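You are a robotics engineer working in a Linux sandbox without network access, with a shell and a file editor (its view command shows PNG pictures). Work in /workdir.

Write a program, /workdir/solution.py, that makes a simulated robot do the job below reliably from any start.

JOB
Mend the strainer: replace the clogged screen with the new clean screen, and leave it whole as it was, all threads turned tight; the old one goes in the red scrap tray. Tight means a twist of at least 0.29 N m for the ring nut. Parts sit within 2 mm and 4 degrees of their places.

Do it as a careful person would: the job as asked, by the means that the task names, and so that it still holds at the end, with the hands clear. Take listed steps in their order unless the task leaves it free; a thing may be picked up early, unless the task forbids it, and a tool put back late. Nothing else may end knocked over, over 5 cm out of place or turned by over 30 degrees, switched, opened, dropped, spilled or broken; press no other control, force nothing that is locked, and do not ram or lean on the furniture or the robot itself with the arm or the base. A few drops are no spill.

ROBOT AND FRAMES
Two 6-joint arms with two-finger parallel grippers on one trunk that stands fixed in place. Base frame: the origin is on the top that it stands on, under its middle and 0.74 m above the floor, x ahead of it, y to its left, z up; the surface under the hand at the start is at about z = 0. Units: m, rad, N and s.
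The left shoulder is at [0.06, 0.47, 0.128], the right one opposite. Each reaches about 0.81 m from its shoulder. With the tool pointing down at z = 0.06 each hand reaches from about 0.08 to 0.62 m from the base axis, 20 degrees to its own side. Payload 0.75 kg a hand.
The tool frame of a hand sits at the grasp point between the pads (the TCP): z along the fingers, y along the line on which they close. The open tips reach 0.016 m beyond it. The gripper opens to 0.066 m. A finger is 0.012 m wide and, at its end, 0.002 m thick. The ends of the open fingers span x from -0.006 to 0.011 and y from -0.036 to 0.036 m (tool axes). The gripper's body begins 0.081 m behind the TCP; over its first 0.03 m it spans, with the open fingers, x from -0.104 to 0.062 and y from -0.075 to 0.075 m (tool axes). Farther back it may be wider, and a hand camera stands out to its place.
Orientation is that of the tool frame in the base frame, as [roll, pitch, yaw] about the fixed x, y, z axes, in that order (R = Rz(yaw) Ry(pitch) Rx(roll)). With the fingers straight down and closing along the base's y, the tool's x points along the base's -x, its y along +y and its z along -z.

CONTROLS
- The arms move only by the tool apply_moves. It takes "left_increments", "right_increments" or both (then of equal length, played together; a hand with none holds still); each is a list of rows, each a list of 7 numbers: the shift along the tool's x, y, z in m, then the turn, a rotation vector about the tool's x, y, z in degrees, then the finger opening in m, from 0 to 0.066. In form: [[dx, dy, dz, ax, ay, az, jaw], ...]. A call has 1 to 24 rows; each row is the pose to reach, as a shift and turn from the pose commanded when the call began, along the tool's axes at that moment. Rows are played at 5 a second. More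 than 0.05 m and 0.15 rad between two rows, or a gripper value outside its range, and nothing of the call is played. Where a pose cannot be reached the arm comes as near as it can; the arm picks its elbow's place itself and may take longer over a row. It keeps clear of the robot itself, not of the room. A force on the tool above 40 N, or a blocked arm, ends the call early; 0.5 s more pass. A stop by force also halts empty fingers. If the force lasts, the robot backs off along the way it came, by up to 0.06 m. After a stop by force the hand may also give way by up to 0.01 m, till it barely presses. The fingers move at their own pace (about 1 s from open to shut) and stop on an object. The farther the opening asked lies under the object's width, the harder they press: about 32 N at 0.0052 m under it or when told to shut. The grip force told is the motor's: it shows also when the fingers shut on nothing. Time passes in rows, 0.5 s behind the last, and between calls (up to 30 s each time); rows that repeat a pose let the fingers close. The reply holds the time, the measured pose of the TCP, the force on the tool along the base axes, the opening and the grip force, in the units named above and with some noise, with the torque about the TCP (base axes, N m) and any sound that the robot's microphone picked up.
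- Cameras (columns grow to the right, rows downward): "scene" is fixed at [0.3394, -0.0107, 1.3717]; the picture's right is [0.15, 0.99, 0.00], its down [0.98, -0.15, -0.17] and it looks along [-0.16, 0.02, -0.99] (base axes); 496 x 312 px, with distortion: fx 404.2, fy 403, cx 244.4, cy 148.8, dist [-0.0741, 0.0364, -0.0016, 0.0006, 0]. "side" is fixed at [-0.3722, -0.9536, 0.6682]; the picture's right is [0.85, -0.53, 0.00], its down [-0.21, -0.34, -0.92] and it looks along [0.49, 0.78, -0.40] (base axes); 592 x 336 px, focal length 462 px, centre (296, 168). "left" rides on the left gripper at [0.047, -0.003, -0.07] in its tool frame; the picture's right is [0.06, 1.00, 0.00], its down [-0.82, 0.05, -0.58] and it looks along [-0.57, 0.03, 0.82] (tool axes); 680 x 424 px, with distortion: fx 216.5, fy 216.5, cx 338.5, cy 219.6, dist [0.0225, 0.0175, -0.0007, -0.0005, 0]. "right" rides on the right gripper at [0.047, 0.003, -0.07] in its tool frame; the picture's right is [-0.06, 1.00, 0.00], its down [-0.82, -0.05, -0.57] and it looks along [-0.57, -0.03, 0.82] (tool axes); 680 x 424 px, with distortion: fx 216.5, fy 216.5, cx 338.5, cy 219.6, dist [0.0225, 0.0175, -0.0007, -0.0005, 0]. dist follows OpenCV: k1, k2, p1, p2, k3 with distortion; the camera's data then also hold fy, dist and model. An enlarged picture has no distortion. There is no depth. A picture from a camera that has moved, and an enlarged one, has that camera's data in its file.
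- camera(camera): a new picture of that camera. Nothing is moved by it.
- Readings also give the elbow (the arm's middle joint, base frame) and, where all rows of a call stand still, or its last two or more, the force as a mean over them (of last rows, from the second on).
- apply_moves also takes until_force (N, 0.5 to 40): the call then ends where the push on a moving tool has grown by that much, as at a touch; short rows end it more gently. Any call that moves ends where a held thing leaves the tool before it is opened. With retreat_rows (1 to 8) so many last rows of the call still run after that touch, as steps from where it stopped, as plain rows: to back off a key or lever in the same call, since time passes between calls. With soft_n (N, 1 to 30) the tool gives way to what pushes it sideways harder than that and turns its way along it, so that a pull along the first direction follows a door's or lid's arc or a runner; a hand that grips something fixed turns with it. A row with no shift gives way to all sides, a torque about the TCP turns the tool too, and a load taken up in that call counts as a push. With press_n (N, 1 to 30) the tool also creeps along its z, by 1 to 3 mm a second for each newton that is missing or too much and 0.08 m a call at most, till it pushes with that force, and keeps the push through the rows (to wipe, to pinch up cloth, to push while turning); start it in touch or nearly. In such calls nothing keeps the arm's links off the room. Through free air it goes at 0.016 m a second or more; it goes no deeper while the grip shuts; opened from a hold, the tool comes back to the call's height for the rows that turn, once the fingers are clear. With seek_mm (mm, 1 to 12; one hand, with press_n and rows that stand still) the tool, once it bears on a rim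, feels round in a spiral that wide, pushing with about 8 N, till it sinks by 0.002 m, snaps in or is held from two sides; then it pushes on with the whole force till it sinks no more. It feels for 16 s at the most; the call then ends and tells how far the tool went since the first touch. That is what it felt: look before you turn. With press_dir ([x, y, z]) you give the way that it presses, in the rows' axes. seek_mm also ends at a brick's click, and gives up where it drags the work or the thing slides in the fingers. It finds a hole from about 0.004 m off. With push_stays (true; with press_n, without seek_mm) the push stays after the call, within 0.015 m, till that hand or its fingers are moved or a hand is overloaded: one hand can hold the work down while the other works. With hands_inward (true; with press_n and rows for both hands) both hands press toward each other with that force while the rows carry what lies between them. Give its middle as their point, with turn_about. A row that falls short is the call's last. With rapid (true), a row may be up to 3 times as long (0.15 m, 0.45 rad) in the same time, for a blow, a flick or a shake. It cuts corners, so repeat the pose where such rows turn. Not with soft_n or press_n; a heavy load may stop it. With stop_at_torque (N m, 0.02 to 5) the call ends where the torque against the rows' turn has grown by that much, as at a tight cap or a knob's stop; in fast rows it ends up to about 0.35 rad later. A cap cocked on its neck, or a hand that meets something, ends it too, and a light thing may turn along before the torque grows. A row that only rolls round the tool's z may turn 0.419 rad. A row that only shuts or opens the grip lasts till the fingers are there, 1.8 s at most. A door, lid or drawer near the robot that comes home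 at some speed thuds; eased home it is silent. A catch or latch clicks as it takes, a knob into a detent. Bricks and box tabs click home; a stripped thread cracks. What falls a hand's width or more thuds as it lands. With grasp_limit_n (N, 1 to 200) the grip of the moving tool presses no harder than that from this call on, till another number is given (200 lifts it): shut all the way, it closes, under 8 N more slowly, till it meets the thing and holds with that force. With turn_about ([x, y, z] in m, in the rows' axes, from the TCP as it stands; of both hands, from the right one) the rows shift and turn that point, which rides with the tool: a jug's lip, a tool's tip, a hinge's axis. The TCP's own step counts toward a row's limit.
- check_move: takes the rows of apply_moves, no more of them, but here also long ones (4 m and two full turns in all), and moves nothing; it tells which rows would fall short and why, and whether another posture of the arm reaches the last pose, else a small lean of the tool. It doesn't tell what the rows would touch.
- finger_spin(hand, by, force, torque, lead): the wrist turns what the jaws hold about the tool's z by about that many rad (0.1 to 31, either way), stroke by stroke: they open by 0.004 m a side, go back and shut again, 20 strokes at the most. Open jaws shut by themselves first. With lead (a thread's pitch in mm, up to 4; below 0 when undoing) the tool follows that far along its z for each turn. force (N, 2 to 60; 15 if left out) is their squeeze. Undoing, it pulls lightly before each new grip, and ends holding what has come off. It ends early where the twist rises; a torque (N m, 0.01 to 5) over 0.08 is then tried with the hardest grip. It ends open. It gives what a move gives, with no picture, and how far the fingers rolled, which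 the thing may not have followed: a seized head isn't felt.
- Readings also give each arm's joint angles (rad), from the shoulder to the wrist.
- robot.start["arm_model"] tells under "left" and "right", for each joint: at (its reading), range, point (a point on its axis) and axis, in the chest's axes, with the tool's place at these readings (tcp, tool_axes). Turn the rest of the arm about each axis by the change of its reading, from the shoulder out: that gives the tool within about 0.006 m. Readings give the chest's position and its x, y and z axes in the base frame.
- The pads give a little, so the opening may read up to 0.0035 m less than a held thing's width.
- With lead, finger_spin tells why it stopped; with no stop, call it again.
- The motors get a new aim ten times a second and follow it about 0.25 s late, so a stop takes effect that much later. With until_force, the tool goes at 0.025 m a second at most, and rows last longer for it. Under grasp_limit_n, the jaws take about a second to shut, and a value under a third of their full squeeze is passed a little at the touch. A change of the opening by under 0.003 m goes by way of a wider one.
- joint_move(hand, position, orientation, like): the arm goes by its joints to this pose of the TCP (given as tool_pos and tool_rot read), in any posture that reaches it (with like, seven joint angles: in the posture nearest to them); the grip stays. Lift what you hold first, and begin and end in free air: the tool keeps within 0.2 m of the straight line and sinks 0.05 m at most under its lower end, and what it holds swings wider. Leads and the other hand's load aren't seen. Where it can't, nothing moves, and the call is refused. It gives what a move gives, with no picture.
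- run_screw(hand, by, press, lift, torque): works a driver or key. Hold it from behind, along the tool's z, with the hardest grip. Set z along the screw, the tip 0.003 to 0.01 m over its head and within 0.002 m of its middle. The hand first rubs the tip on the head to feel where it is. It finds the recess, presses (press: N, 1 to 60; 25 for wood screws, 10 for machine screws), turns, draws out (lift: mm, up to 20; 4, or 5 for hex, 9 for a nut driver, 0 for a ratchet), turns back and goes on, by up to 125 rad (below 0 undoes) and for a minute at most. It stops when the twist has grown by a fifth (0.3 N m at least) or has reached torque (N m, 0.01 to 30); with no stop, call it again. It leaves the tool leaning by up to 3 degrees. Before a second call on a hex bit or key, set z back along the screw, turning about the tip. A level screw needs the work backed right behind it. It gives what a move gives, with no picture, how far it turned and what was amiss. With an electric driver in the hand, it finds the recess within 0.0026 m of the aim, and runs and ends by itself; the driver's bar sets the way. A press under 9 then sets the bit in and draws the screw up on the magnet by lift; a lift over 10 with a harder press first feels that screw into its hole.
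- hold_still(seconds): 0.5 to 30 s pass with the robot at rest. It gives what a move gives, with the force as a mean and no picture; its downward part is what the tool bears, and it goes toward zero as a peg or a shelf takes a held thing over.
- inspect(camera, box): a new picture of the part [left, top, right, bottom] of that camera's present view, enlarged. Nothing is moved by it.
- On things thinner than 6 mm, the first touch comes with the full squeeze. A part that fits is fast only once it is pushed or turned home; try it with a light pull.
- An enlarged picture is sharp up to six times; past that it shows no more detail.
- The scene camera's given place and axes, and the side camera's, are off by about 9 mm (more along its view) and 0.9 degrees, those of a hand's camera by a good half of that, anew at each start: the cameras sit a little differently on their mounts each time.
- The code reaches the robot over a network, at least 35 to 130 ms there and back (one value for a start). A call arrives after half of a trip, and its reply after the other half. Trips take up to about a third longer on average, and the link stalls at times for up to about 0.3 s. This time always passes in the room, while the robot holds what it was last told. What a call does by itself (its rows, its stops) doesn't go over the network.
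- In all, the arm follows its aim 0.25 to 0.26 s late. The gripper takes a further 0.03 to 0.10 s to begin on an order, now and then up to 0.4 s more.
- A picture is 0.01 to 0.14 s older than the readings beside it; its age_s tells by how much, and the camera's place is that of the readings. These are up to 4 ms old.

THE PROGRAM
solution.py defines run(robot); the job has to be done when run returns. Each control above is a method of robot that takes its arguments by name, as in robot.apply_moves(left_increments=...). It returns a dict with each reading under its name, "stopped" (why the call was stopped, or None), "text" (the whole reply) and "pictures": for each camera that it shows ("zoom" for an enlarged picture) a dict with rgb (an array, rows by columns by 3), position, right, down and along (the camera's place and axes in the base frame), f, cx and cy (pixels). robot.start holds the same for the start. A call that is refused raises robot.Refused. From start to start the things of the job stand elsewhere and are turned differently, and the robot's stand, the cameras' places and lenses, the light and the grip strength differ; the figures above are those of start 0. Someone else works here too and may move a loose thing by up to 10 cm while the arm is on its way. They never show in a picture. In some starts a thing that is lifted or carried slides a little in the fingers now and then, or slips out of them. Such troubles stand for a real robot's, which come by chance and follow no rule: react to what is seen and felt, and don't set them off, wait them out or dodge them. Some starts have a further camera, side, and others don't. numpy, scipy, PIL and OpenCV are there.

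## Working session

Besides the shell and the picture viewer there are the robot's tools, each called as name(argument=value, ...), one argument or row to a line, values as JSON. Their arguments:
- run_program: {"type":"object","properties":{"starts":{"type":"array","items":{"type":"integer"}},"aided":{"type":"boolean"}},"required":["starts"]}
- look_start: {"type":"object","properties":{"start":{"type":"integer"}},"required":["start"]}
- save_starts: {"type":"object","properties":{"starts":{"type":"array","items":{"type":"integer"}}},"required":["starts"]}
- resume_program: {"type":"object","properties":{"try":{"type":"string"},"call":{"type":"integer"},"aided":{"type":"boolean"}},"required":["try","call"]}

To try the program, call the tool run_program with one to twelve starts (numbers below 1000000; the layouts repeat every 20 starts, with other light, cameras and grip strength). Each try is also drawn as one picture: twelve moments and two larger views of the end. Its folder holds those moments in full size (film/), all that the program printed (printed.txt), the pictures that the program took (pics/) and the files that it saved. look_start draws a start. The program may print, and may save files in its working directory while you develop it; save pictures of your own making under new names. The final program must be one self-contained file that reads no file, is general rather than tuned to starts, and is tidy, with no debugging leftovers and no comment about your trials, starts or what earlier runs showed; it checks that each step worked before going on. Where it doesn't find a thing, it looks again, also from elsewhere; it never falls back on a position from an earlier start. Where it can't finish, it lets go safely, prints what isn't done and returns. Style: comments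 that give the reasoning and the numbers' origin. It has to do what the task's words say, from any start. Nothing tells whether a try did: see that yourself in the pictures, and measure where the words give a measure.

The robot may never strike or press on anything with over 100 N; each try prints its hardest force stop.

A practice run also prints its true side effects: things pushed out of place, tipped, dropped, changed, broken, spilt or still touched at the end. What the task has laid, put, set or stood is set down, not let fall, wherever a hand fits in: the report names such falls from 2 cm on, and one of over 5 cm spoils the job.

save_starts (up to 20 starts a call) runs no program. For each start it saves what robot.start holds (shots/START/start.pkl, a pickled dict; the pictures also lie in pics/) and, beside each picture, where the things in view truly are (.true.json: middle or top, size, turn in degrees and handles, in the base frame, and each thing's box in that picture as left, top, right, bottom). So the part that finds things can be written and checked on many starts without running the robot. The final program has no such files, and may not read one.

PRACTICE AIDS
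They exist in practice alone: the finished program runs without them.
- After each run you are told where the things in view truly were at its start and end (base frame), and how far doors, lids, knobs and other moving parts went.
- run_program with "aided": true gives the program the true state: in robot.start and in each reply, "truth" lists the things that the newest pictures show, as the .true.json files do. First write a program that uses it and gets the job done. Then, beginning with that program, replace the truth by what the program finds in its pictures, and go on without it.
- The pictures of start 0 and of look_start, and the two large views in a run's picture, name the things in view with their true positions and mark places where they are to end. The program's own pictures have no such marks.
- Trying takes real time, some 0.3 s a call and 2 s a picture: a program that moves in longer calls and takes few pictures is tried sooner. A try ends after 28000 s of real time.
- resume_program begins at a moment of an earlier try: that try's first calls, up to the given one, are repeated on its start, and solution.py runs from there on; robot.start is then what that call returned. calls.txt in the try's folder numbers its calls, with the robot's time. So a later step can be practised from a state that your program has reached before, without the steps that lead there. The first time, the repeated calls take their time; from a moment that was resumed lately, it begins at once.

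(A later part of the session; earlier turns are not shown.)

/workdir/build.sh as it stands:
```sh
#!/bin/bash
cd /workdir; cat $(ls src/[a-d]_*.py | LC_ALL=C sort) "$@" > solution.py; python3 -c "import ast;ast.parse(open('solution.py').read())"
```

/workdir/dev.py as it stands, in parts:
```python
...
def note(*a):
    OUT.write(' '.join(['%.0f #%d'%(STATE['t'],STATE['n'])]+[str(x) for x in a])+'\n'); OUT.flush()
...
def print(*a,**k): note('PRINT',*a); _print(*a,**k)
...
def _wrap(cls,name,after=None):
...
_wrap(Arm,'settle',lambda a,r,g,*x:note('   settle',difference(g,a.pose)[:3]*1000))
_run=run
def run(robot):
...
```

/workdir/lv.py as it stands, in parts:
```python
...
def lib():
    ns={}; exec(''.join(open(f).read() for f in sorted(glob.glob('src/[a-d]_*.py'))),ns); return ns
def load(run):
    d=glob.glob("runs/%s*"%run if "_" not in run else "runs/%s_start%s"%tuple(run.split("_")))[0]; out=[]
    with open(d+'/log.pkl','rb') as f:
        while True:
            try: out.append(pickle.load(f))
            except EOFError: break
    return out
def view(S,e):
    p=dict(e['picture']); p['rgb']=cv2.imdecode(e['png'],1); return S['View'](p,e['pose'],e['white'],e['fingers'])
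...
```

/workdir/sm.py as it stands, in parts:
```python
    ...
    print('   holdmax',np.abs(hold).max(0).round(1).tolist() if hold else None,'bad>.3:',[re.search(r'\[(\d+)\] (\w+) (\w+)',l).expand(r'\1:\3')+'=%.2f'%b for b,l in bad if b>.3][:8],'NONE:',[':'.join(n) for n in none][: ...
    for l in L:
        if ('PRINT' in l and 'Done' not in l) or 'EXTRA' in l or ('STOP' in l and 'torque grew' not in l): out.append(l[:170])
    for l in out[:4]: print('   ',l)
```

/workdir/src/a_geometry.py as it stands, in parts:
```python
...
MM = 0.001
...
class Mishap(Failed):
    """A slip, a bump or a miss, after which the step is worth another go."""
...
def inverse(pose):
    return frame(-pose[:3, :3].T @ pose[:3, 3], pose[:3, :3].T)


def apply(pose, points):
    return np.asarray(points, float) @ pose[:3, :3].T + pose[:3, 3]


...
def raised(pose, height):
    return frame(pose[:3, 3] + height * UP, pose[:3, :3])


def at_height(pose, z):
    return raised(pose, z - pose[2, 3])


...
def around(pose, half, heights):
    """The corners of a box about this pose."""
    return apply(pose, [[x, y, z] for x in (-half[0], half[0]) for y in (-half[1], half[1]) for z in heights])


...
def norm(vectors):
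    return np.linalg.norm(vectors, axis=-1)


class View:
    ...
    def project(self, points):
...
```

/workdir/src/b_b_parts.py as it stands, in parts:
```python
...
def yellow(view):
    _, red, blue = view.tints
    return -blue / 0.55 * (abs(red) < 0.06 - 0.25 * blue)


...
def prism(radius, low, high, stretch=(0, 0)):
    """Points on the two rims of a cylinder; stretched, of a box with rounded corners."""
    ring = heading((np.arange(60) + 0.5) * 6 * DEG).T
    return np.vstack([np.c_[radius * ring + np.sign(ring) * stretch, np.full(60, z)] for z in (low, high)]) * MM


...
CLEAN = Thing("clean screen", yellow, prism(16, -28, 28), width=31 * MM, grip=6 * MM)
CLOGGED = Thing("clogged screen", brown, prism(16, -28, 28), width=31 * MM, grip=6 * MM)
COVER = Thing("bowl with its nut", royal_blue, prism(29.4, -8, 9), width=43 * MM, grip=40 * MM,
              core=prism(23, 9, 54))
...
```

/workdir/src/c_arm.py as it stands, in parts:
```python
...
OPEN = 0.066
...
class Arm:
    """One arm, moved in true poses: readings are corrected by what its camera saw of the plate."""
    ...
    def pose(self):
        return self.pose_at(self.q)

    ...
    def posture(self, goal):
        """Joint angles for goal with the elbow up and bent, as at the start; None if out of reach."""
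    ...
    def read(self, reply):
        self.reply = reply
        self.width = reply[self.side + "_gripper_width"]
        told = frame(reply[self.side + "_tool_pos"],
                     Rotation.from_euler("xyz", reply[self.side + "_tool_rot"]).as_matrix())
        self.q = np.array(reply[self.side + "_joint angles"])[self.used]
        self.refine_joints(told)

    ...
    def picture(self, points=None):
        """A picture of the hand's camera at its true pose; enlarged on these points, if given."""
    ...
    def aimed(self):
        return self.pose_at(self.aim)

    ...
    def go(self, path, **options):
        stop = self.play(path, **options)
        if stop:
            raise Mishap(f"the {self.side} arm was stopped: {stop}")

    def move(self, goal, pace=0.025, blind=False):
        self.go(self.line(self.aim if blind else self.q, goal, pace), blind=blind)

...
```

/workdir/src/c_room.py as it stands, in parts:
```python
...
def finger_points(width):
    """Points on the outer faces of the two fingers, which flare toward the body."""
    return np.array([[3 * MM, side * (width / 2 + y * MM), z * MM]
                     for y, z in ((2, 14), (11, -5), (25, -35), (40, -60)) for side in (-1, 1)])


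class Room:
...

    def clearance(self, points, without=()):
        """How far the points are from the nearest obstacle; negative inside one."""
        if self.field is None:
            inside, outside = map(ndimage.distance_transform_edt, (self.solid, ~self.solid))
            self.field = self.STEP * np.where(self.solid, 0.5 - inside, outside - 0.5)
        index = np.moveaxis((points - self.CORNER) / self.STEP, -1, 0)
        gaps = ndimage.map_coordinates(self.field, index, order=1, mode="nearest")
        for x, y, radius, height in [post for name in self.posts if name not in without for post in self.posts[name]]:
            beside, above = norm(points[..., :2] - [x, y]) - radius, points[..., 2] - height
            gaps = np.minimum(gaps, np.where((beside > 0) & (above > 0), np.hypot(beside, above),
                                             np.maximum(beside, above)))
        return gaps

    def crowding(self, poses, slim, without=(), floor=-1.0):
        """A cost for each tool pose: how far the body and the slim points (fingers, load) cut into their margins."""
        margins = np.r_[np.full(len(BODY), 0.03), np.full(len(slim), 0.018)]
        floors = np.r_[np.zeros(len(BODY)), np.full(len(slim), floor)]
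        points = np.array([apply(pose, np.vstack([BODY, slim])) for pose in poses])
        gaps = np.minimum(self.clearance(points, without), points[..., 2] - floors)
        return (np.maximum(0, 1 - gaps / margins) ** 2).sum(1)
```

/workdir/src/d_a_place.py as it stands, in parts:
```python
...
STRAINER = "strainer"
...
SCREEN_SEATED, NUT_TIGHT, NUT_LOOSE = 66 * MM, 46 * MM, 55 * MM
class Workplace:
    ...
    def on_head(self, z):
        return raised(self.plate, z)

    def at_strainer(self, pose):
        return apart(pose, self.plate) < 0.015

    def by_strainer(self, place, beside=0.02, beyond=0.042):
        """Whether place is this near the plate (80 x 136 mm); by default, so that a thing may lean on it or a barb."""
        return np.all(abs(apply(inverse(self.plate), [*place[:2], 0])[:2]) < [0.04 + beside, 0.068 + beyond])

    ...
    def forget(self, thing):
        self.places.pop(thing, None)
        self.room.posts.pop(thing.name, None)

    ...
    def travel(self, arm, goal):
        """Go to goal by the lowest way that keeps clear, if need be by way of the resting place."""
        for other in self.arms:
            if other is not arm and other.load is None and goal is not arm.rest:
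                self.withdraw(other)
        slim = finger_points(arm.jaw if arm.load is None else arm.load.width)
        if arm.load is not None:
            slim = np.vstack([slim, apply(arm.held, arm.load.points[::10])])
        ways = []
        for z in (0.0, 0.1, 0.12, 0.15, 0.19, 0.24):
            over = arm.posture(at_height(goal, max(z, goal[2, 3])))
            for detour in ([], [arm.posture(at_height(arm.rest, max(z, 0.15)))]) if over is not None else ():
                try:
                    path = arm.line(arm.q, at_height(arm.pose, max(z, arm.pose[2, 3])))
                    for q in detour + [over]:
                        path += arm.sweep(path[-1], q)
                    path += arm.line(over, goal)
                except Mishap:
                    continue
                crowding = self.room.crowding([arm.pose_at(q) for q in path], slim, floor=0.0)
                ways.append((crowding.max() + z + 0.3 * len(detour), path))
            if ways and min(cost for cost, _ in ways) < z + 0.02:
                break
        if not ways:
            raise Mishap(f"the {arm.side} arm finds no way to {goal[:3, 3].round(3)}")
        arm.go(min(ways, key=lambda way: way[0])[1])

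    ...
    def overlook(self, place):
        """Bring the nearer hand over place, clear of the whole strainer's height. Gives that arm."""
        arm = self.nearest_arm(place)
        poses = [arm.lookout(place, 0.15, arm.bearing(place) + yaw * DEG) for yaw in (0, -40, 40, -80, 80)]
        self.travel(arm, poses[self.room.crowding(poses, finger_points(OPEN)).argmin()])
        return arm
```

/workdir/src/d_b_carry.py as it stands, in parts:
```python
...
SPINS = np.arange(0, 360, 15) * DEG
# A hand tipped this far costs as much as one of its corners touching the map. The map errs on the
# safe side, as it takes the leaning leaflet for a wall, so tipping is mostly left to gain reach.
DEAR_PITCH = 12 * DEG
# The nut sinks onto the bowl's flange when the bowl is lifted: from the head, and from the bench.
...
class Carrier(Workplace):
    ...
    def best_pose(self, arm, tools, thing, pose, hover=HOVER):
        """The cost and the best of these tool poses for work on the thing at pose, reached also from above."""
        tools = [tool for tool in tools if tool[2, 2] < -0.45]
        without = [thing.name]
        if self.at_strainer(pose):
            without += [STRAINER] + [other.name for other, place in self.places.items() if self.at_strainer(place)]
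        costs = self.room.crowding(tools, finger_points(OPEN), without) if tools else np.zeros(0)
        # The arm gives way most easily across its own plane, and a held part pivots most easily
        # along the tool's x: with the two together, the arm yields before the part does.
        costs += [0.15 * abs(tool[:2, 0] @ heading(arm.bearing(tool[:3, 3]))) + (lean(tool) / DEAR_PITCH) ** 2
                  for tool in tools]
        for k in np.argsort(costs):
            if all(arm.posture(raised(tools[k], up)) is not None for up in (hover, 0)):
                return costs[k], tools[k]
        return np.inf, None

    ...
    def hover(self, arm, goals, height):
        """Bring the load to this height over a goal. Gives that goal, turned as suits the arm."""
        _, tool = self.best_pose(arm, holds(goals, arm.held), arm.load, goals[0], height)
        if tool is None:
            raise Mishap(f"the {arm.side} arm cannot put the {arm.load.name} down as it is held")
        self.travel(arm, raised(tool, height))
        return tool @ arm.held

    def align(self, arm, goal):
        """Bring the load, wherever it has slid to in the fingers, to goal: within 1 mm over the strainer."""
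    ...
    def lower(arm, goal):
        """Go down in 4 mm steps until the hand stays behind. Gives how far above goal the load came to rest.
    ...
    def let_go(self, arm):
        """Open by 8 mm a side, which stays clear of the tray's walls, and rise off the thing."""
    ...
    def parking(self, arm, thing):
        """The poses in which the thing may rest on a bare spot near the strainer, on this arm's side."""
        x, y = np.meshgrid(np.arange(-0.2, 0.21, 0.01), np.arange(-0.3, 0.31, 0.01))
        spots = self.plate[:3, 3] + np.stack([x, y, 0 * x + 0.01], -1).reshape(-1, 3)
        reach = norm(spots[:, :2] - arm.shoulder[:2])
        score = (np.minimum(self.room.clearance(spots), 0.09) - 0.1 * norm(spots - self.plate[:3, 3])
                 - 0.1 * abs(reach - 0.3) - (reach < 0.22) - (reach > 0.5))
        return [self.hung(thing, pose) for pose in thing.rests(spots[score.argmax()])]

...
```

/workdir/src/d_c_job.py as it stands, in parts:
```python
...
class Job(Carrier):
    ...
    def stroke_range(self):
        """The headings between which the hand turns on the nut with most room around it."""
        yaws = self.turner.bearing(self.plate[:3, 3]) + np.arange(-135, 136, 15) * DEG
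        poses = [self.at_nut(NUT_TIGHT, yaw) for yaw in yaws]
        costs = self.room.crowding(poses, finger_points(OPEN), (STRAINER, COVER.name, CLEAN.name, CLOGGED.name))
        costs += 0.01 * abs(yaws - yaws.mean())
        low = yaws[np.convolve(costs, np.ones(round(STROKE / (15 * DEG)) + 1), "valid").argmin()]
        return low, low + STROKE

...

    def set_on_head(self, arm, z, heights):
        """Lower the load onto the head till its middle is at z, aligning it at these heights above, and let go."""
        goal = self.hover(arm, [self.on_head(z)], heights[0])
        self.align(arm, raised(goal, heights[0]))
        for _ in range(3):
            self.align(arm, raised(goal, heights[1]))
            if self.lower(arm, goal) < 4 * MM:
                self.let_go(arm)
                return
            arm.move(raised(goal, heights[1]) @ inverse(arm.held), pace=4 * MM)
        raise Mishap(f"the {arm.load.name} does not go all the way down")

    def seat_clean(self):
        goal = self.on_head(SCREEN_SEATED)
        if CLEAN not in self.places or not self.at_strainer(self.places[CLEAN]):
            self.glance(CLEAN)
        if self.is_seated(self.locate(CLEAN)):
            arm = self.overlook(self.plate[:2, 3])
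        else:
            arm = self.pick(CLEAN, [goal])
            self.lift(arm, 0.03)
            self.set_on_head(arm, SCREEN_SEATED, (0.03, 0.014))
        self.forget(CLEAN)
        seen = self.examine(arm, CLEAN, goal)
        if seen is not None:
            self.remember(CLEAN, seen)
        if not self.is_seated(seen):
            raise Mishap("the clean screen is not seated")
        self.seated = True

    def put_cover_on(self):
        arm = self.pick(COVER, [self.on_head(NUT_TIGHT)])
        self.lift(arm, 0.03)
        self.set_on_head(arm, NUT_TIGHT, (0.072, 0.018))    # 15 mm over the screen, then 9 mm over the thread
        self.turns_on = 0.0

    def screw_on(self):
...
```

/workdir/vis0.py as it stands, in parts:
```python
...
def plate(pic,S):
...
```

run_program(
  starts=[14,13,5,8],
  aided=true,
)

```text
start 14: the program ran to its end; ended at 818 s after 503 calls; force stops 0; side effects: none; picture: runs/017_start14/film.png
truly, at the start (base frame, m): clean screen middle [0.072, 0.088, 0.028], turned 154.0 degrees; strainer bowl middle [0.2, 0.08, 0.071], turned -90.0 degrees; ring nut middle [0.2, 0.08, 0.046], turned -90.0 degrees; clogged screen middle [0.2, 0.08, 0.066], turned -90.0 degrees; red scrap tray top [0.35, -0.21, 0.004], turned -93.0 degrees; leaflet middle [0.379, 0.161, 0.133], turned -98.0 degrees; scrap tray middle [0.35, -0.21, 0.018], turned -93.0 degrees; sealant bottle middle [0.445, 0.44, 0.051], turned -77.0 degrees; descaler tub middle [0.585, -0.165, 0.048], turned -99.0 degrees; oil bottle middle [0.57, 0.395, 0.061], turned -79.0 degrees; o-ring tub middle [0.44, 0.525, 0.028], turned -74.0 degrees; spring tub middle [0.51, -0.37, 0.03], turned -106.0 degrees; gaskets carton middle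 [0.605, -0.29, 0.025], turned -93.0 degrees; returns carton middle [0.575, 0.55, 0.05], turned -93.0 degrees
truly, at the end (base frame, m): clean screen middle [0.249, 0.05, 0.022], turned 66.0 degrees; strainer bowl middle [0.2, 0.08, 0.071], turned -93.0 degrees; ring nut middle [0.2, 0.08, 0.046], turned 153.0 degrees; clogged screen middle [0.353, -0.211, 0.032], turned 136.0 degrees; red scrap tray top [0.35, -0.21, 0.004], turned -93.0 degrees; leaflet middle [0.385, 0.161, 0.133], turned -96.0 degrees; scrap tray middle [0.35, -0.21, 0.018], turned -93.0 degrees; sealant bottle middle [0.445, 0.44, 0.051], turned -77.0 degrees; spring tub middle [0.51, -0.37, 0.03], turned -106.0 degrees; washer tub middle [0.495, -0.46, 0.022], turned -109.0 degrees
Trying again: the clean screen is no longer where it was.
Done: the clean screen is in, the nut is tight and the clogged screen is in the tray.

start 13: the program ran to its end; ended at 833 s after 497 calls; force stops 0; side effects: none; picture: runs/017_start13/film.png
truly, at the start (base frame, m): clean screen middle [0.136, -0.089, 0.028], turned -123.0 degrees; strainer bowl middle [0.15, 0.03, 0.071], turned -90.0 degrees; ring nut middle [0.15, 0.03, 0.046], turned -90.0 degrees; clogged screen middle [0.15, 0.03, 0.066], turned -90.0 degrees; red scrap tray top [0.155, -0.212, 0.004], turned -103.0 degrees; leaflet middle [0.371, 0.096, 0.133], turned -93.0 degrees; descaler tub middle [0.535, -0.215, 0.048], turned -99.0 degrees; scrap tray middle [0.155, -0.212, 0.018], turned -103.0 degrees; spring tub middle [0.46, -0.42, 0.03], turned -106.0 degrees; gaskets carton middle [0.555, -0.34, 0.025], turned -93.0 degrees; washer tub middle [0.445, -0.51, 0.022], turned -109.0 degrees; hose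 tails carton middle [0.55, -0.49, 0.03], turned -86.0 degrees; sealant bottle middle [0.395, 0.39, 0.051], turned -77.0 degrees
truly, at the end (base frame, m): clean screen middle [0.15, 0.03, 0.066], turned 180.0 degrees; strainer bowl middle [0.15, 0.03, 0.071], turned -87.0 degrees; ring nut middle [0.15, 0.03, 0.046], turned 132.0 degrees; clogged screen middle [0.158, -0.212, 0.032], turned 179.0 degrees; red scrap tray top [0.155, -0.211, 0.004], turned -103.0 degrees; scrap tray middle [0.155, -0.211, 0.018], turned -103.0 degrees; sealant bottle middle [0.395, 0.39, 0.051], turned -77.0 degrees; leaflet middle [0.371, 0.096, 0.133], turned -93.0 degrees; o-ring tub middle [0.39, 0.475, 0.028], turned -74.0 degrees; spring tub middle [0.46, -0.42, 0.03], turned -106.0 degrees; washer tub middle [0.445, -0.51, 0.022], turned -109.0 degrees; grease tin middle [0.38, 0.57, 0.024], turned -71.0 degrees; descaler tub middle [0.535, -0.215, 0.048], turned -99.0 degrees
Trying again: the left arm was stopped: stopped in row 12 (left hand): the held thing left the tool; the commanded pose is now the measured one.
Done: the clean screen is in, the nut is tight and the clogged screen is in the tray.

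start 5: the program ran to its end; ended at 830 s after 515 calls; force stops 0; side effects: none; picture: runs/017_start5/film.png
truly, at the start (base frame, m): clean screen middle [0.117, -0.081, 0.028], turned -134.0 degrees; strainer bowl middle [0.2, 0.03, 0.071], turned -90.0 degrees; ring nut middle [0.2, 0.03, 0.046], turned -90.0 degrees; clogged screen middle [0.2, 0.03, 0.066], turned -90.0 degrees; red scrap tray top [0.35, -0.26, 0.004], turned -93.0 degrees; leaflet middle [0.355, 0.079, 0.133], turned -88.0 degrees; scrap tray middle [0.35, -0.26, 0.018], turned -93.0 degrees; descaler tub middle [0.585, -0.215, 0.048], turned -99.0 degrees; spring tub middle [0.51, -0.42, 0.03], turned -106.0 degrees; gaskets carton middle [0.605, -0.34, 0.025], turned -93.0 degrees; sealant bottle middle [0.445, 0.39, 0.051], turned -77.0 degrees; washer tub middle [0.495, -0.51, 0.022], turned -109.0 degrees; oil bottle middle [0.57, 0.345, 0.061], turned -79.0 degrees; hose tails carton middle [0.6, -0.49, 0.03], turned -86.0 degrees
truly, at the end (base frame, m): clean screen middle [0.251, 0.016, 0.021], turned 36.0 degrees; strainer bowl middle [0.2, 0.03, 0.071], turned -91.0 degrees; ring nut middle [0.2, 0.03, 0.046], turned 150.0 degrees; clogged screen middle [0.35, -0.258, 0.032], turned 0.0 degrees; red scrap tray top [0.35, -0.26, 0.004], turned -93.0 degrees; scrap tray middle [0.35, -0.26, 0.018], turned -93.0 degrees; leaflet middle [0.355, 0.079, 0.133], turned -88.0 degrees; sealant bottle middle [0.445, 0.39, 0.051], turned -77.0 degrees; o-ring tub middle [0.44, 0.475, 0.028], turned -74.0 degrees; spring tub middle [0.51, -0.42, 0.03], turned -106.0 degrees
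Done: the clean screen is in, the nut is tight and the clogged screen is in the tray.

start 8: the program ran to its end; ended at 748 s after 442 calls; force stops 0; side effects: none; picture: runs/017_start8/film.png
truly, at the start (base frame, m): clean screen middle [0.099, -0.02, 0.028], turned -94.0 degrees; strainer bowl middle [0.2, 0.08, 0.071], turned -90.0 degrees; ring nut middle [0.2, 0.08, 0.046], turned -90.0 degrees; clogged screen middle [0.2, 0.08, 0.066], turned -90.0 degrees; red scrap tray top [0.35, -0.21, 0.004], turned -93.0 degrees; leaflet middle [0.385, 0.178, 0.133], turned -98.0 degrees; scrap tray middle [0.35, -0.21, 0.018], turned -93.0 degrees; descaler tub middle [0.585, -0.165, 0.048], turned -99.0 degrees; sealant bottle middle [0.445, 0.44, 0.051], turned -77.0 degrees; spring tub middle [0.51, -0.37, 0.03], turned -106.0 degrees; gaskets carton middle [0.605, -0.29, 0.025], turned -93.0 degrees; o-ring tub middle [0.44, 0.525, 0.028], turned -74.0 degrees; washer tub middle [0.495, -0.46, 0.022], turned -109.0 degrees
truly, at the end (base frame, m): clean screen middle [0.2, 0.08, 0.066], turned -48.0 degrees; strainer bowl middle [0.2, 0.08, 0.071], turned -92.0 degrees; ring nut middle [0.2, 0.08, 0.046], turned 143.0 degrees; clogged screen middle [0.351, -0.207, 0.032], turned 121.0 degrees; red scrap tray top [0.35, -0.21, 0.004], turned -93.0 degrees; leaflet middle [0.385, 0.178, 0.133], turned -98.0 degrees; scrap tray middle [0.35, -0.21, 0.018], turned -93.0 degrees; spring tub middle [0.51, -0.37, 0.03], turned -106.0 degrees; o-ring tub middle [0.44, 0.525, 0.028], turned -74.0 degrees; washer tub middle [0.495, -0.46, 0.022], turned -109.0 degrees
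Done: the clean screen is in, the nut is tight and the clogged screen is in the tray.
```

```bash
cd /workdir && python sm.py 017; grep -A32 "== put_cover_on" runs/017_start5/trace.txt | grep -v "settle" | cut -c1-165; python - <<'EOF'
import lv
for r in('017_5','017_14'):
    last={}
    for i,e in enumerate(lv.load(r)):
        for n in('clean screen','leaflet'):
            t=e['truth'].get(n)
            if t:
                c=[round(x*1000) for x in t['centre']]
                if n not in last or max(abs(a-b) for a,b in zip(c,last[n]))>(15 if n[0]=='c' else 1): print(r,i,e['n'],n,c,t.get('tilt')); last[n]=c
EOF
```

```text
017_start13 t=833 cal=44 grip=33 sights<3:8/55 short=-0.4 0.9 -2.2 5.6 0.3 wind=['0.6 0.68 turns 3.12'] travelmiss=11
   holdmax [1.8, 0.8, 4.4, 0.7, 4.0, 0.0] bad>.3: [] NONE: []
    262 #140 STOP stopped in row 12 (left hand): the held thing left the tool; the commanded pose is now the measured one
    262 #140 PRINT Trying again: the left arm was stopped: stopped in row 12 (left hand): the held thing left the tool; the commanded pose is now the measured one.
017_start14 t=818 cal=44 grip=30 sights<3:20/52 short=-2.2 -0.6 -3.3 0.8 wind=['0.6 0.68 turns 3.02'] travelmiss=7
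   holdmax [1.3, 0.7, 1.7, 0.9, 4.4, 0.0] bad>.3: ['75:clean=0.36', '76:clean=0.32'] NONE: ['1:recog:bowl', '2:recog:bowl', '4:search:', '8:search:', '10:search:', '71:track:clean', '72:recog:clean']
    414 #273 PRINT Trying again: the clean screen is no longer where it was.
017_start5 t=830 cal=44 grip=30 sights<3:0/57 short=-0.3 2.5 5.6 -0.9 6.4 5.7 3.1 wind=['0.6 0.63 turns 3.02'] travelmiss=13
   holdmax [6.9, 0.8, 1.7, 0.7, 9.9, 0.0] bad>.3: ['12:scrap=0.37', '27:scrap=0.37'] NONE: []
017_start8 t=748 cal=44 grip=33 sights<3:6/48 short=0.2 -2.7 0.6 -0.8 wind=['0.6 0.76 turns 3.09'] travelmiss=8
   holdmax [4.3, 2.4, 1.8, 1.6, 6.3, 0.1] bad>.3: ['40:clogged=0.31', '52:clean=0.40', '53:clean=0.40', '54:clean=0.39'] NONE: []
482 #302 == put_cover_on
488 #303 travel left [125.8 175.7 103.7] yaw -165 pitch 0 miss [ 0.5  0.4 -2.7]
488 #304 [67] track bowl wi d [0.4 0.1 0.5] [-0.   0.1  0.2] at [126.3 175.3   9.2] bad 0.06 true [118. 178.   9.] 0
491 #307 [68] track bowl wi d [ 0.2  0.3 -0.2] [-0.   0.  -0.9] at [126.5 175.6   9. ] bad 0.08 true [118. 178.   9.] 0
494 #310 [69] track bowl wi d [ 0.2  0.2 -0.1] [-0.   0.  -0.1] at [126.6 175.9   8.9] bad 0.06 true [118. 178.   9.] 0
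499 #313 jaw left [126.2 176.3  44.1] yaw -165 pitch 0 w 42.4 28.7
501 #315 [70] hold bowl wi d [-1.1 -0.2 -0.3] [ 0.1 -1.7 -0. ] at [-0.7 -0.2 39.8] bad 0.02 true [119. 179.  34.] 0
505 #316 travel left [204.6  25.4 157.8] yaw 179 pitch 2 miss [-0.1 -1.1  3.6]
510 #321    sight 4 [-0.4 -0.4 -0.1] [-0.1  0.1 -0.1] 
510 #321 [71] hold bowl wi d [-1.9 -0.8 -0.5] [ 0.6 -2.9 -0. ] at [-1.5 -0.8 39.7] bad 0.06 true [201.  30. 119.] 2
515 #326    sight 5 [ 0.6  0.6 -0. ] [ 0.1 -0.   0.1] 
515 #326 [72] hold bowl wi d [ 6.8  0.5 -1.7] [-0.5  9.5 -0. ] at [ 7.2  0.5 38.5] bad 0.03 true [209.  27.  68.] 23
518 #329    sight 7 [ 0.1 -0.1  0.3] [ 0.  -0.1  0. ] 
518 #329 [73] hold bowl wi d [ 6.9  0.6 -1.4] [-0.5  9.9  0. ] at [ 7.3  0.6 38.7] bad 0.05 true [202.  30.  64.] 11
523 #334    sight 7 [ 0.2  0.1 -0.3] [-0. -0.  0.] 
523 #334 [74] hold bowl wi d [ 6.9  0.6 -1.5] [-0.5  9.9  0. ] at [ 7.3  0.6 38.7] bad 0.04 true [202.  30.  64.] 11
528 #339    sight 7 [-0.1 -0.1  0. ] [ 0. -0. -0.] 
528 #339 [75] hold bowl wi d [ 6.9  0.6 -1.4] [-0.5  9.8  0. ] at [ 7.3  0.6 38.7] bad 0.05 true [203.  29.  66.] 11
533 #344    sight 7 [-0.2 -0.2  0. ] [ 0.   0.  -0.1] 
533 #344 [76] hold bowl wi d [ 6.9  0.6 -1.6] [-0.5  9.9 -0. ] at [ 7.3  0.6 38.6] bad 0.05 true [201.  30.  65.] 11
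542 #350 lower short 6.4 miss [0.1 2.5]
548 #356    sight 7 [-0.2  0.   0. ] [ 0. -0.  0.] 
548 #356 [77] hold bowl wi d [ 6.8  0.8 -1.5] [-0.6  9.7  0. ] at [ 7.2  0.8 38.7] bad 0.04 true [202.  29.  66.] 11
017_5 0 7 clean screen [117, -81, 28] 0
017_5 0 7 leaflet [355, 79, 133] 0
017_5 52 228 clean screen [117, -82, 58] 0
017_5 53 235 clean screen [201, 29, 97] 0
017_5 60 261 clean screen [201, 30, 81] 1
017_5 72 326 clean screen [251, 16, 21] 91
017_14 0 7 clean screen [72, 88, 28] 0
017_14 0 7 leaflet [379, 161, 133] 0
017_14 71 273 clean screen [14, 87, 28] 0
017_14 78 295 clean screen [15, 89, 54] 0
017_14 79 301 clean screen [201, 79, 98] 2
017_14 85 334 clean screen [200, 80, 66] 0
017_14 90 353 clean screen [219, 70, 69] 43
017_14 93 368 clean screen [243, 49, 31] 137
017_14 103 431 leaflet [382, 161, 133] 0
017_14 104 439 leaflet [384, 161, 133] 0
```

```bash
cd /workdir && grep -B22 "== put_cover_on" runs/017_start5/trace.txt | grep -v "settle\|  sight" | cut -c1-165; echo; grep -A22 "== put_cover_on" runs/017_start14/trace.txt | tail -16 | cut -c1-165;  python lv.py 017_5 3 420 66 71 72 017_14:89 017_14:90 017_14:91
```

```text
434 #261 [60] hold clean s d [0.2 0.3 0. ] [ 0.4  1.6 -0. ] at [-0.8  0.3  5.8] bad 0.18 true [201.  30.  81.] 1
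441 #266 lower short 5.6 miss [0.7 0.3]
447 #272 [61] hold clean s d [0.1 0.3 0.1] [ 0.4  1.7 -0. ] at [-0.8  0.3  5.9] bad 0.18 true [201.  31.  82.] 1
451 #276 [62] hold clean s d [0.1 0.4 0.1] [ 0.4  1.8 -0. ] at [-0.8  0.4  5.9] bad 0.17 true [202.  29.  80.] 1
456 #281 [63] hold clean s d [0.1 0.3 0.1] [ 0.4  1.6 -0. ] at [-0.8  0.3  5.9] bad 0.15 true [202.  29.  82.] 1
461 #286 [64] hold clean s d [0.1 0.3 0.1] [ 0.4  1.6 -0. ] at [-0.8  0.3  5.9] bad 0.15 true [202.  30.  81.] 1
466 #291 [65] hold clean s d [0.2 0.3 0. ] [ 0.4  1.6 -0. ] at [-0.8  0.3  5.8] bad 0.17 true [202.  29.  79.] 1
476 #298 lower short -0.9 miss [ 1.  -0.4]
478 #299 jaw left [205.1  26.1  71. ] yaw 179 pitch 1 w 46.9 0.0
482 #301 jaw left [205.7  27.1 128.7] yaw 179 pitch 1 w 66.0 0.1
482 #302 [66] track clean s d [ 0.  -0.4 -1.2] [0.1 0.1 0. ] at [205.3  25.1  64.8] bad 0.02 true [200.  30.  66.] 0
482 #302 == put_cover_on

520 #345    settle [-0.2 -0.4  0. ]
522 #346 jaw left [ 87.7 182.   43.6] yaw 0 pitch 0 w 42.5 29.2
524 #348 [89] hold bowl wi d [-0.6  0.1 -0.7] [-0.1 -1.   0. ] at [-0.4  0.1 39.3] bad 0.02 true [ 91. 184.  35.] 0
534 #350 travel left [193.7  75.4 157.3] yaw 179 pitch 1 miss [-1.1 -0.9  3.1]
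536 #352    settle [-0.1  0.3 -0.6]
536 #353    sight 3 [-0.1 -0.2 -0.3] [-0.1 -0.1 -0. ] 
536 #353 [90] hold bowl wi d [-1.1 -0.6 -0.6] [ 0.5 -1.7 -0. ] at [-1.  -0.6 39.3] bad 0.04 true [199.  80. 119.] 1
542 #357    settle [-1.2  0.1  0.5]
542 #358    sight 4 [-0.2  0.2  0. ] [-0.  0. -0.] 
542 #358 [91] hold bowl wi d [-1.2 -0.6 -0.6] [ 0.4 -2.1  0. ] at [-1.  -0.6 39.4] bad 0.04 true [201.  79. 117.] 2
547 #362    settle [-0.8 -1.2 -0.9]
547 #363    sight 4 [0.2 0.  0. ] [-0.   0.1 -0. ] 
547 #363 [92] hold bowl wi d [-1.2 -0.6 -0.5] [ 0.5 -2.   0. ] at [-1.  -0.6 39.5] bad 0.04 true [200.  81. 119.] 2
554 #367    settle [ 0.3 -0.7 -0. ]
554 #368    sight 2 [ 0.   0.2 -0.1] [0.  0.  0.1] [93]
554 #368 [94] hold bowl wi d [-0.2  0.1 -1.1] [-0.1 -0.6 -0. ] at [-0.1  0.1 38.8] bad 0.05 true [200.  79.  64.] 2
```

View /workdir/v/m.png

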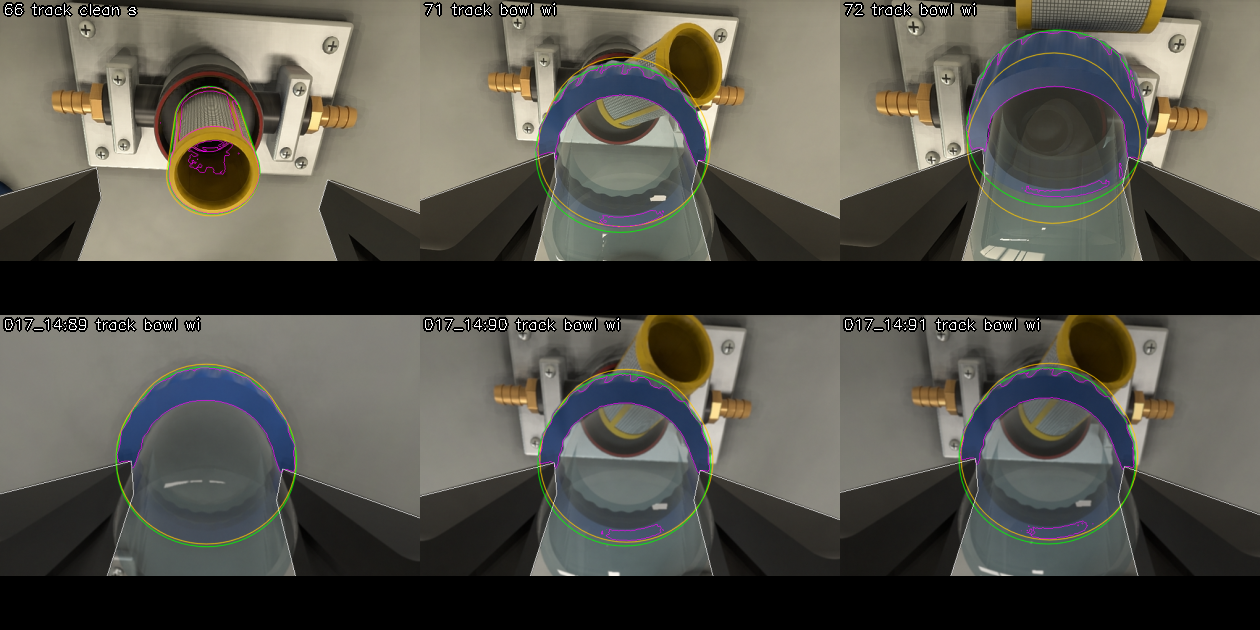

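```bash
cd /workdir && python - <<'EOF'
import lv,cv2,numpy as np
S=lv.lib(); ims=[]
for r in ('017_8','017_13','017_5','016_11'):
    L=lv.load(r); idx=[i for i,e in enumerate(L) if e.get('thing')=='bowl with its nut' and e['tag']=='track']
    hold=[i for i in idx if L[i]['pivot'] is not None and i>len(L)*.5 and L[i]['truth']['ring nut']['centre'][2]>.1]
    tr=[i for i in idx if L[i]['pivot'] is None and i>hold[-1]]
    row=[]
    for i in (hold[-1],tr[0],tr[-1]):
        e=L[i]; v=lv.view(S,e); im=v.rgb[...,::-1].copy(); y=S['yellow'](v)
        for th,c in((.5,(255,255,0)),(1,(255,0,255))): cv2.drawContours(im,cv2.findContours((y>th).astype(np.uint8),cv2.RETR_LIST,cv2.CHAIN_APPROX_NONE)[0],-1,c,1)
        row.append(cv2.resize(im,(420,262),interpolation=cv2.INTER_AREA))
    ims.append(np.hstack(row))
cv2.imwrite('v/m.png',np.vstack(ims))
EOF
grep -B3 -A14 "held thing left" runs/017_start13/trace.txt | grep -v "settle\|  sight" | cut -c1-150 | head -24
```

```text
250 #133 [40] track bowl wi d [-0.  -0.  -0.2] [-0.   0.1  0.9] at [154.2  36.1  55.1] bad 0.06 true [150.  30.  55.] 0
257 #138 jaw left [155.3  35.9  86.7] yaw -165 pitch 0 w 42.1 32.6
262 #140 STOP stopped in row 12 (left hand): the held thing left the tool; the commanded pose is now the measured one
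262 #140 PRINT Trying again: the left arm was stopped: stopped in row 12 (left hand): the held thing left the tool; the commanded pose is now the meas
262 #140 == recover
266 #143 jaw left [153.6  37.4 157.2] yaw -165 pitch 1 w 65.8 0.0
269 #146 [41] cand bowl wi [] true [150.  30.  55.] 0
269 #147 [42] cand bowl wi [[152.0, 35.0], [20.0, 16.0], [-149.0, -13.0]] true [150.  30.  55.] 0
274 #148 travel left [151.8  34.6 150. ] yaw -78 pitch 0 miss [-0.6  0.3  4.2]
274 #149 [43] track bowl wi d [-0.1  0.2 -0.7] [ 0.  -0.  -1.1] at [154.6  36.1  54.3] bad 0.03 true [150.  30.  55.] 0
274 #149 == take_cover_off
274 #150 [44] cand scrap t [[156.0, -206.0]] true [ 155. -212.   18.] 0
274 #151 [45] recog scrap t [ 160.4 -205.7   16.2] 0 bad 0.11 true [ 155. -212.   18.] 0
274 #152 [46] cand clean s [[139.0, -85.0]] true [136. -89.  28.] 0
274 #153 [47] recog clean s [141.2 -83.4  27.7] 1 bad 0.25 true [136. -89.  28.] 0
281 #154 travel left [154.5  36.1 145.3] yaw -165 pitch 0 miss [-2.2 -0.6 -0.1]
```

View /workdir/v/m.png

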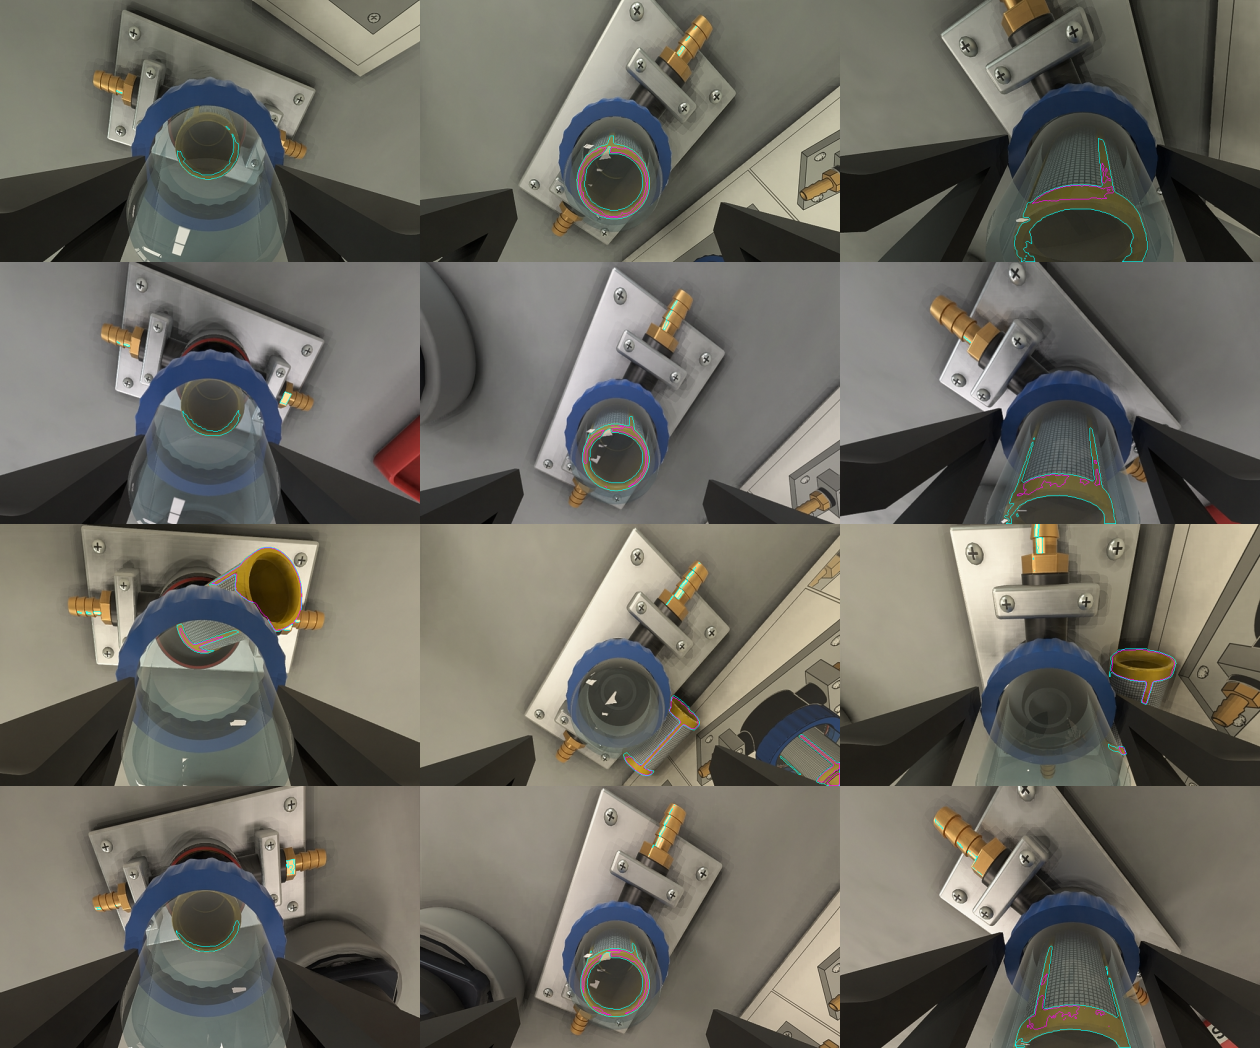

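```bash
cd /workdir && cat > ed.py <<'EOF'
def sub(f,a,b):
    f=f if '.' in f else __import__('glob').glob('src/%s*.py'%f)[0]
    s=open(f).read(); assert s.count(a)==1,(f,a,s.count(a)); open(f,'w').write(s.replace(a,b))
EOF
python - <<'EOF'
from ed import sub
sub('c_room','''    def clearance(self, points, without=()):
        """How far the points are from the nearest obstacle; negative inside one."""
        if self.field is None:
            inside, outside = map(ndimage.distance_transform_edt, (self.solid, ~self.solid))
            self.field = self.STEP * np.where(self.solid, 0.5 - inside, outside - 0.5)
        index = np.moveaxis((points - self.CORNER) / self.STEP, -1, 0)
        gaps = ndimage.map_coordinates(self.field, index, order=1, mode="nearest")
        for x, y''','''    def map_gaps(self, points):
        """How far the points are from what the cameras left standing; negative inside it."""
        if self.field is None:
            inside, outside = map(ndimage.distance_transform_edt, (self.solid, ~self.solid))
            self.field = self.STEP * np.where(self.solid, 0.5 - inside, outside - 0.5)
        index = np.moveaxis((points - self.CORNER) / self.STEP, -1, 0)
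        return ndimage.map_coordinates(self.field, index, order=1, mode="nearest")

    def known_gaps(self, points, without=()):
        """How far the points are from the known things; negative inside one."""
        gaps = np.ones(points.shape[:-1])
        for x, y''')
sub('c_room','''        """A cost for each tool pose: how far the body and the slim points (fingers, load) cut into their margins."""
''','''        """Two costs for each tool pose: how far the body and the slim points (fingers, load) cut into their margins.

        The first is for the map, which errs on the safe side: it takes the leaning leaflet for a wall.
        The second is for the known things and the bench, where a cut is real and so weighs far more.
        """
''')
sub('c_room','''        gaps = np.minimum(self.clearance(points, without), points[..., 2] - floors)
        return (np.maximum(0, 1 - gaps / margins) ** 2).sum(1)''','''        gaps = self.map_gaps(points), np.minimum(self.known_gaps(points, without), points[..., 2] - floors)
        return (np.maximum(0, 1 - np.array(gaps) / margins) ** 2).sum(2) * [[1], [30]]''')
sub('d_a','''            over = arm.posture(at_height(goal, max(z, goal[2, 3])))
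''','''            level = max(z, min(0.17, max(arm.pose[2, 3], goal[2, 3])))     # no slanting way low over the strainer
            over = arm.posture(at_height(goal, max(level, goal[2, 3])))
''')
sub('d_a',"at_height(arm.rest, max(z, 0.15))","at_height(arm.rest, max(level, 0.15))")
sub('d_a',"at_height(arm.pose, max(z, arm.pose[2, 3]))","at_height(arm.pose, max(level, arm.pose[2, 3]))")
sub('d_a',"crowding.max() + z + 0.3 * len(detour)","crowding.max(1).sum() + z + 0.3 * len(detour)")
sub('d_a',"poses[self.room.crowding(poses, finger_points(OPEN)).argmin()]","poses[self.room.crowding(poses, finger_points(OPEN)).sum(0).argmin()]")
sub('d_b',"self.room.crowding(tools, finger_points(OPEN), without) if","self.room.crowding(tools, finger_points(OPEN), without).sum(0) if")
sub('d_b','''        score = (np.minimum(self.room.clearance(spots), 0.09) - 0.1 * norm(spots - self.plate[:3, 3])
                 - 0.1 * abs(reach - 0.3) - (reach < 0.22) - (reach > 0.5))''','''        room = np.minimum(self.room.map_gaps(spots), self.room.known_gaps(spots))
        score = (np.minimum(room, 0.09) - 0.1 * norm(spots - self.plate[:3, 3])
                 - 0.1 * abs(reach - 0.3) - (reach < 0.22) - (reach > 0.5))''')
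sub('d_b','''# A hand tipped this far costs as much as one of its corners touching the map. The map errs on the
# safe side, as it takes the leaning leaflet for a wall, so tipping is mostly left to gain reach.
''','''# A hand tipped this far costs as much as one of its corners touching the map: tipping is mostly for reach.
''')
sub('d_c','''        costs = self.room.crowding(poses, finger_points(OPEN), (STRAINER, COVER.name, CLEAN.name, CLOGGED.name))
''','''        costs = self.room.crowding(poses, finger_points(OPEN), self.names_at_strainer()).sum(0)
''')
sub('d_b','''        without = [thing.name]
        if self.at_strainer(pose):
            without += [STRAINER] + [other.name for other, place in self.places.items() if self.at_strainer(place)]
''','''        without = [thing.name] + self.names_at_strainer() * bool(self.at_strainer(pose))
''')
sub('d_a','''    def by_strainer(''','''    def names_at_strainer(self):
        return [STRAINER] + [thing.name for thing, pose in self.places.items() if self.at_strainer(pose)]

    def by_strainer(''')
sub('d_c','''    def set_on_head(self, arm, z, heights):
        """Lower the load onto the head till its middle is at z, aligning it at these heights above, and let go."""
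        goal = self.hover(arm, [self.on_head(z)], heights[0])
        self.align(arm, raised(goal, heights[0]))
        for _ in range(3):
            self.align(arm, raised(goal, heights[1]))
            if self.lower(arm, goal) < 4 * MM:
                self.let_go(arm)
                return
            arm.move(raised(goal, heights[1]) @ inverse(arm.held), pace=4 * MM)
''','''    def check_clean(self, arm, least):
        """Look through the bowl for the clean screen's yellow top ring, at least this strong."""
        ring = apply(self.on_head(SCREEN_SEATED), prism(14.5, 28, 28))
        view = arm.picture(around(self.plate, (0.03, 0.03), (0.06, 0.1)))
        if np.median(sample(yellow(view), view.project(ring))) < least:
            self.seated = False
            self.forget(CLEAN)
            raise Mishap("the clean screen does not show through the bowl")

    def bring_over_head(self, arm, z, height):
        """Align the load this high over its place on the head, where its middle is at z. Gives that place."""
        goal = self.hover(arm, [self.on_head(z)], height)
        self.align(arm, raised(goal, height))
        return goal

    def set_on_head(self, arm, goal, height):
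        """Align the load once more at this height, lower it to goal and let go."""
        for _ in range(3):
            self.align(arm, raised(goal, height))
            if self.lower(arm, goal) < 4 * MM:
                self.let_go(arm)
                return
            arm.move(raised(goal, height) @ inverse(arm.held), pace=4 * MM)
''')
sub('d_c',"self.set_on_head(arm, SCREEN_SEATED, (0.03, 0.014))","self.set_on_head(arm, self.bring_over_head(arm, SCREEN_SEATED, 0.03), 0.014)")
sub('d_c','''        self.set_on_head(arm, NUT_TIGHT, (0.072, 0.018))    # 15 mm over the screen, then 9 mm over the thread
        self.turns_on = 0.0
''','''        goal = self.bring_over_head(arm, NUT_TIGHT, 0.074)     # 18 mm over the screen
        self.check_clean(arm, 0.1)
        self.set_on_head(arm, goal, 0.018)                      # 9 mm over the thread
        self.turns_on = 0.0
        self.check_clean(arm, 0.4)
''')
sub('dev.py',"_run=run",'''_wrap(Job,'check_clean',lambda j,r,arm,l:0)
_med=np.median
def sample_spy(f):
    def g(image,pixels):
        r=f(image,pixels)
        if _insp.currentframe().f_back.f_code.co_name=='check_clean': note('ring',np.percentile(r,[10,50,90])*100)
        return r
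    return g
sample=sample_spy(sample)
_mv=Arm.move
def mv(a,g,pace=.025,blind=False):
    _mv(a,g,pace,blind)
    if blind: note('      lag %.1f z %.1f'%((a.pose[2,3]-a.aimed[2,3])*1000,a.pose[2,3]*1000),a.reply[a.side+'_wrist_force'])
Arm.move=mv
_run=run''')
sub('sm.py',"    for l in L:\n        if ('PRINT'","    print('   ring',[l.split('ring ')[1] for l in L if ' ring [' in l])\n    for l in L:\n        if ('PRINT'")
EOF
./build.sh dev.py
```

```text
(no output)
```

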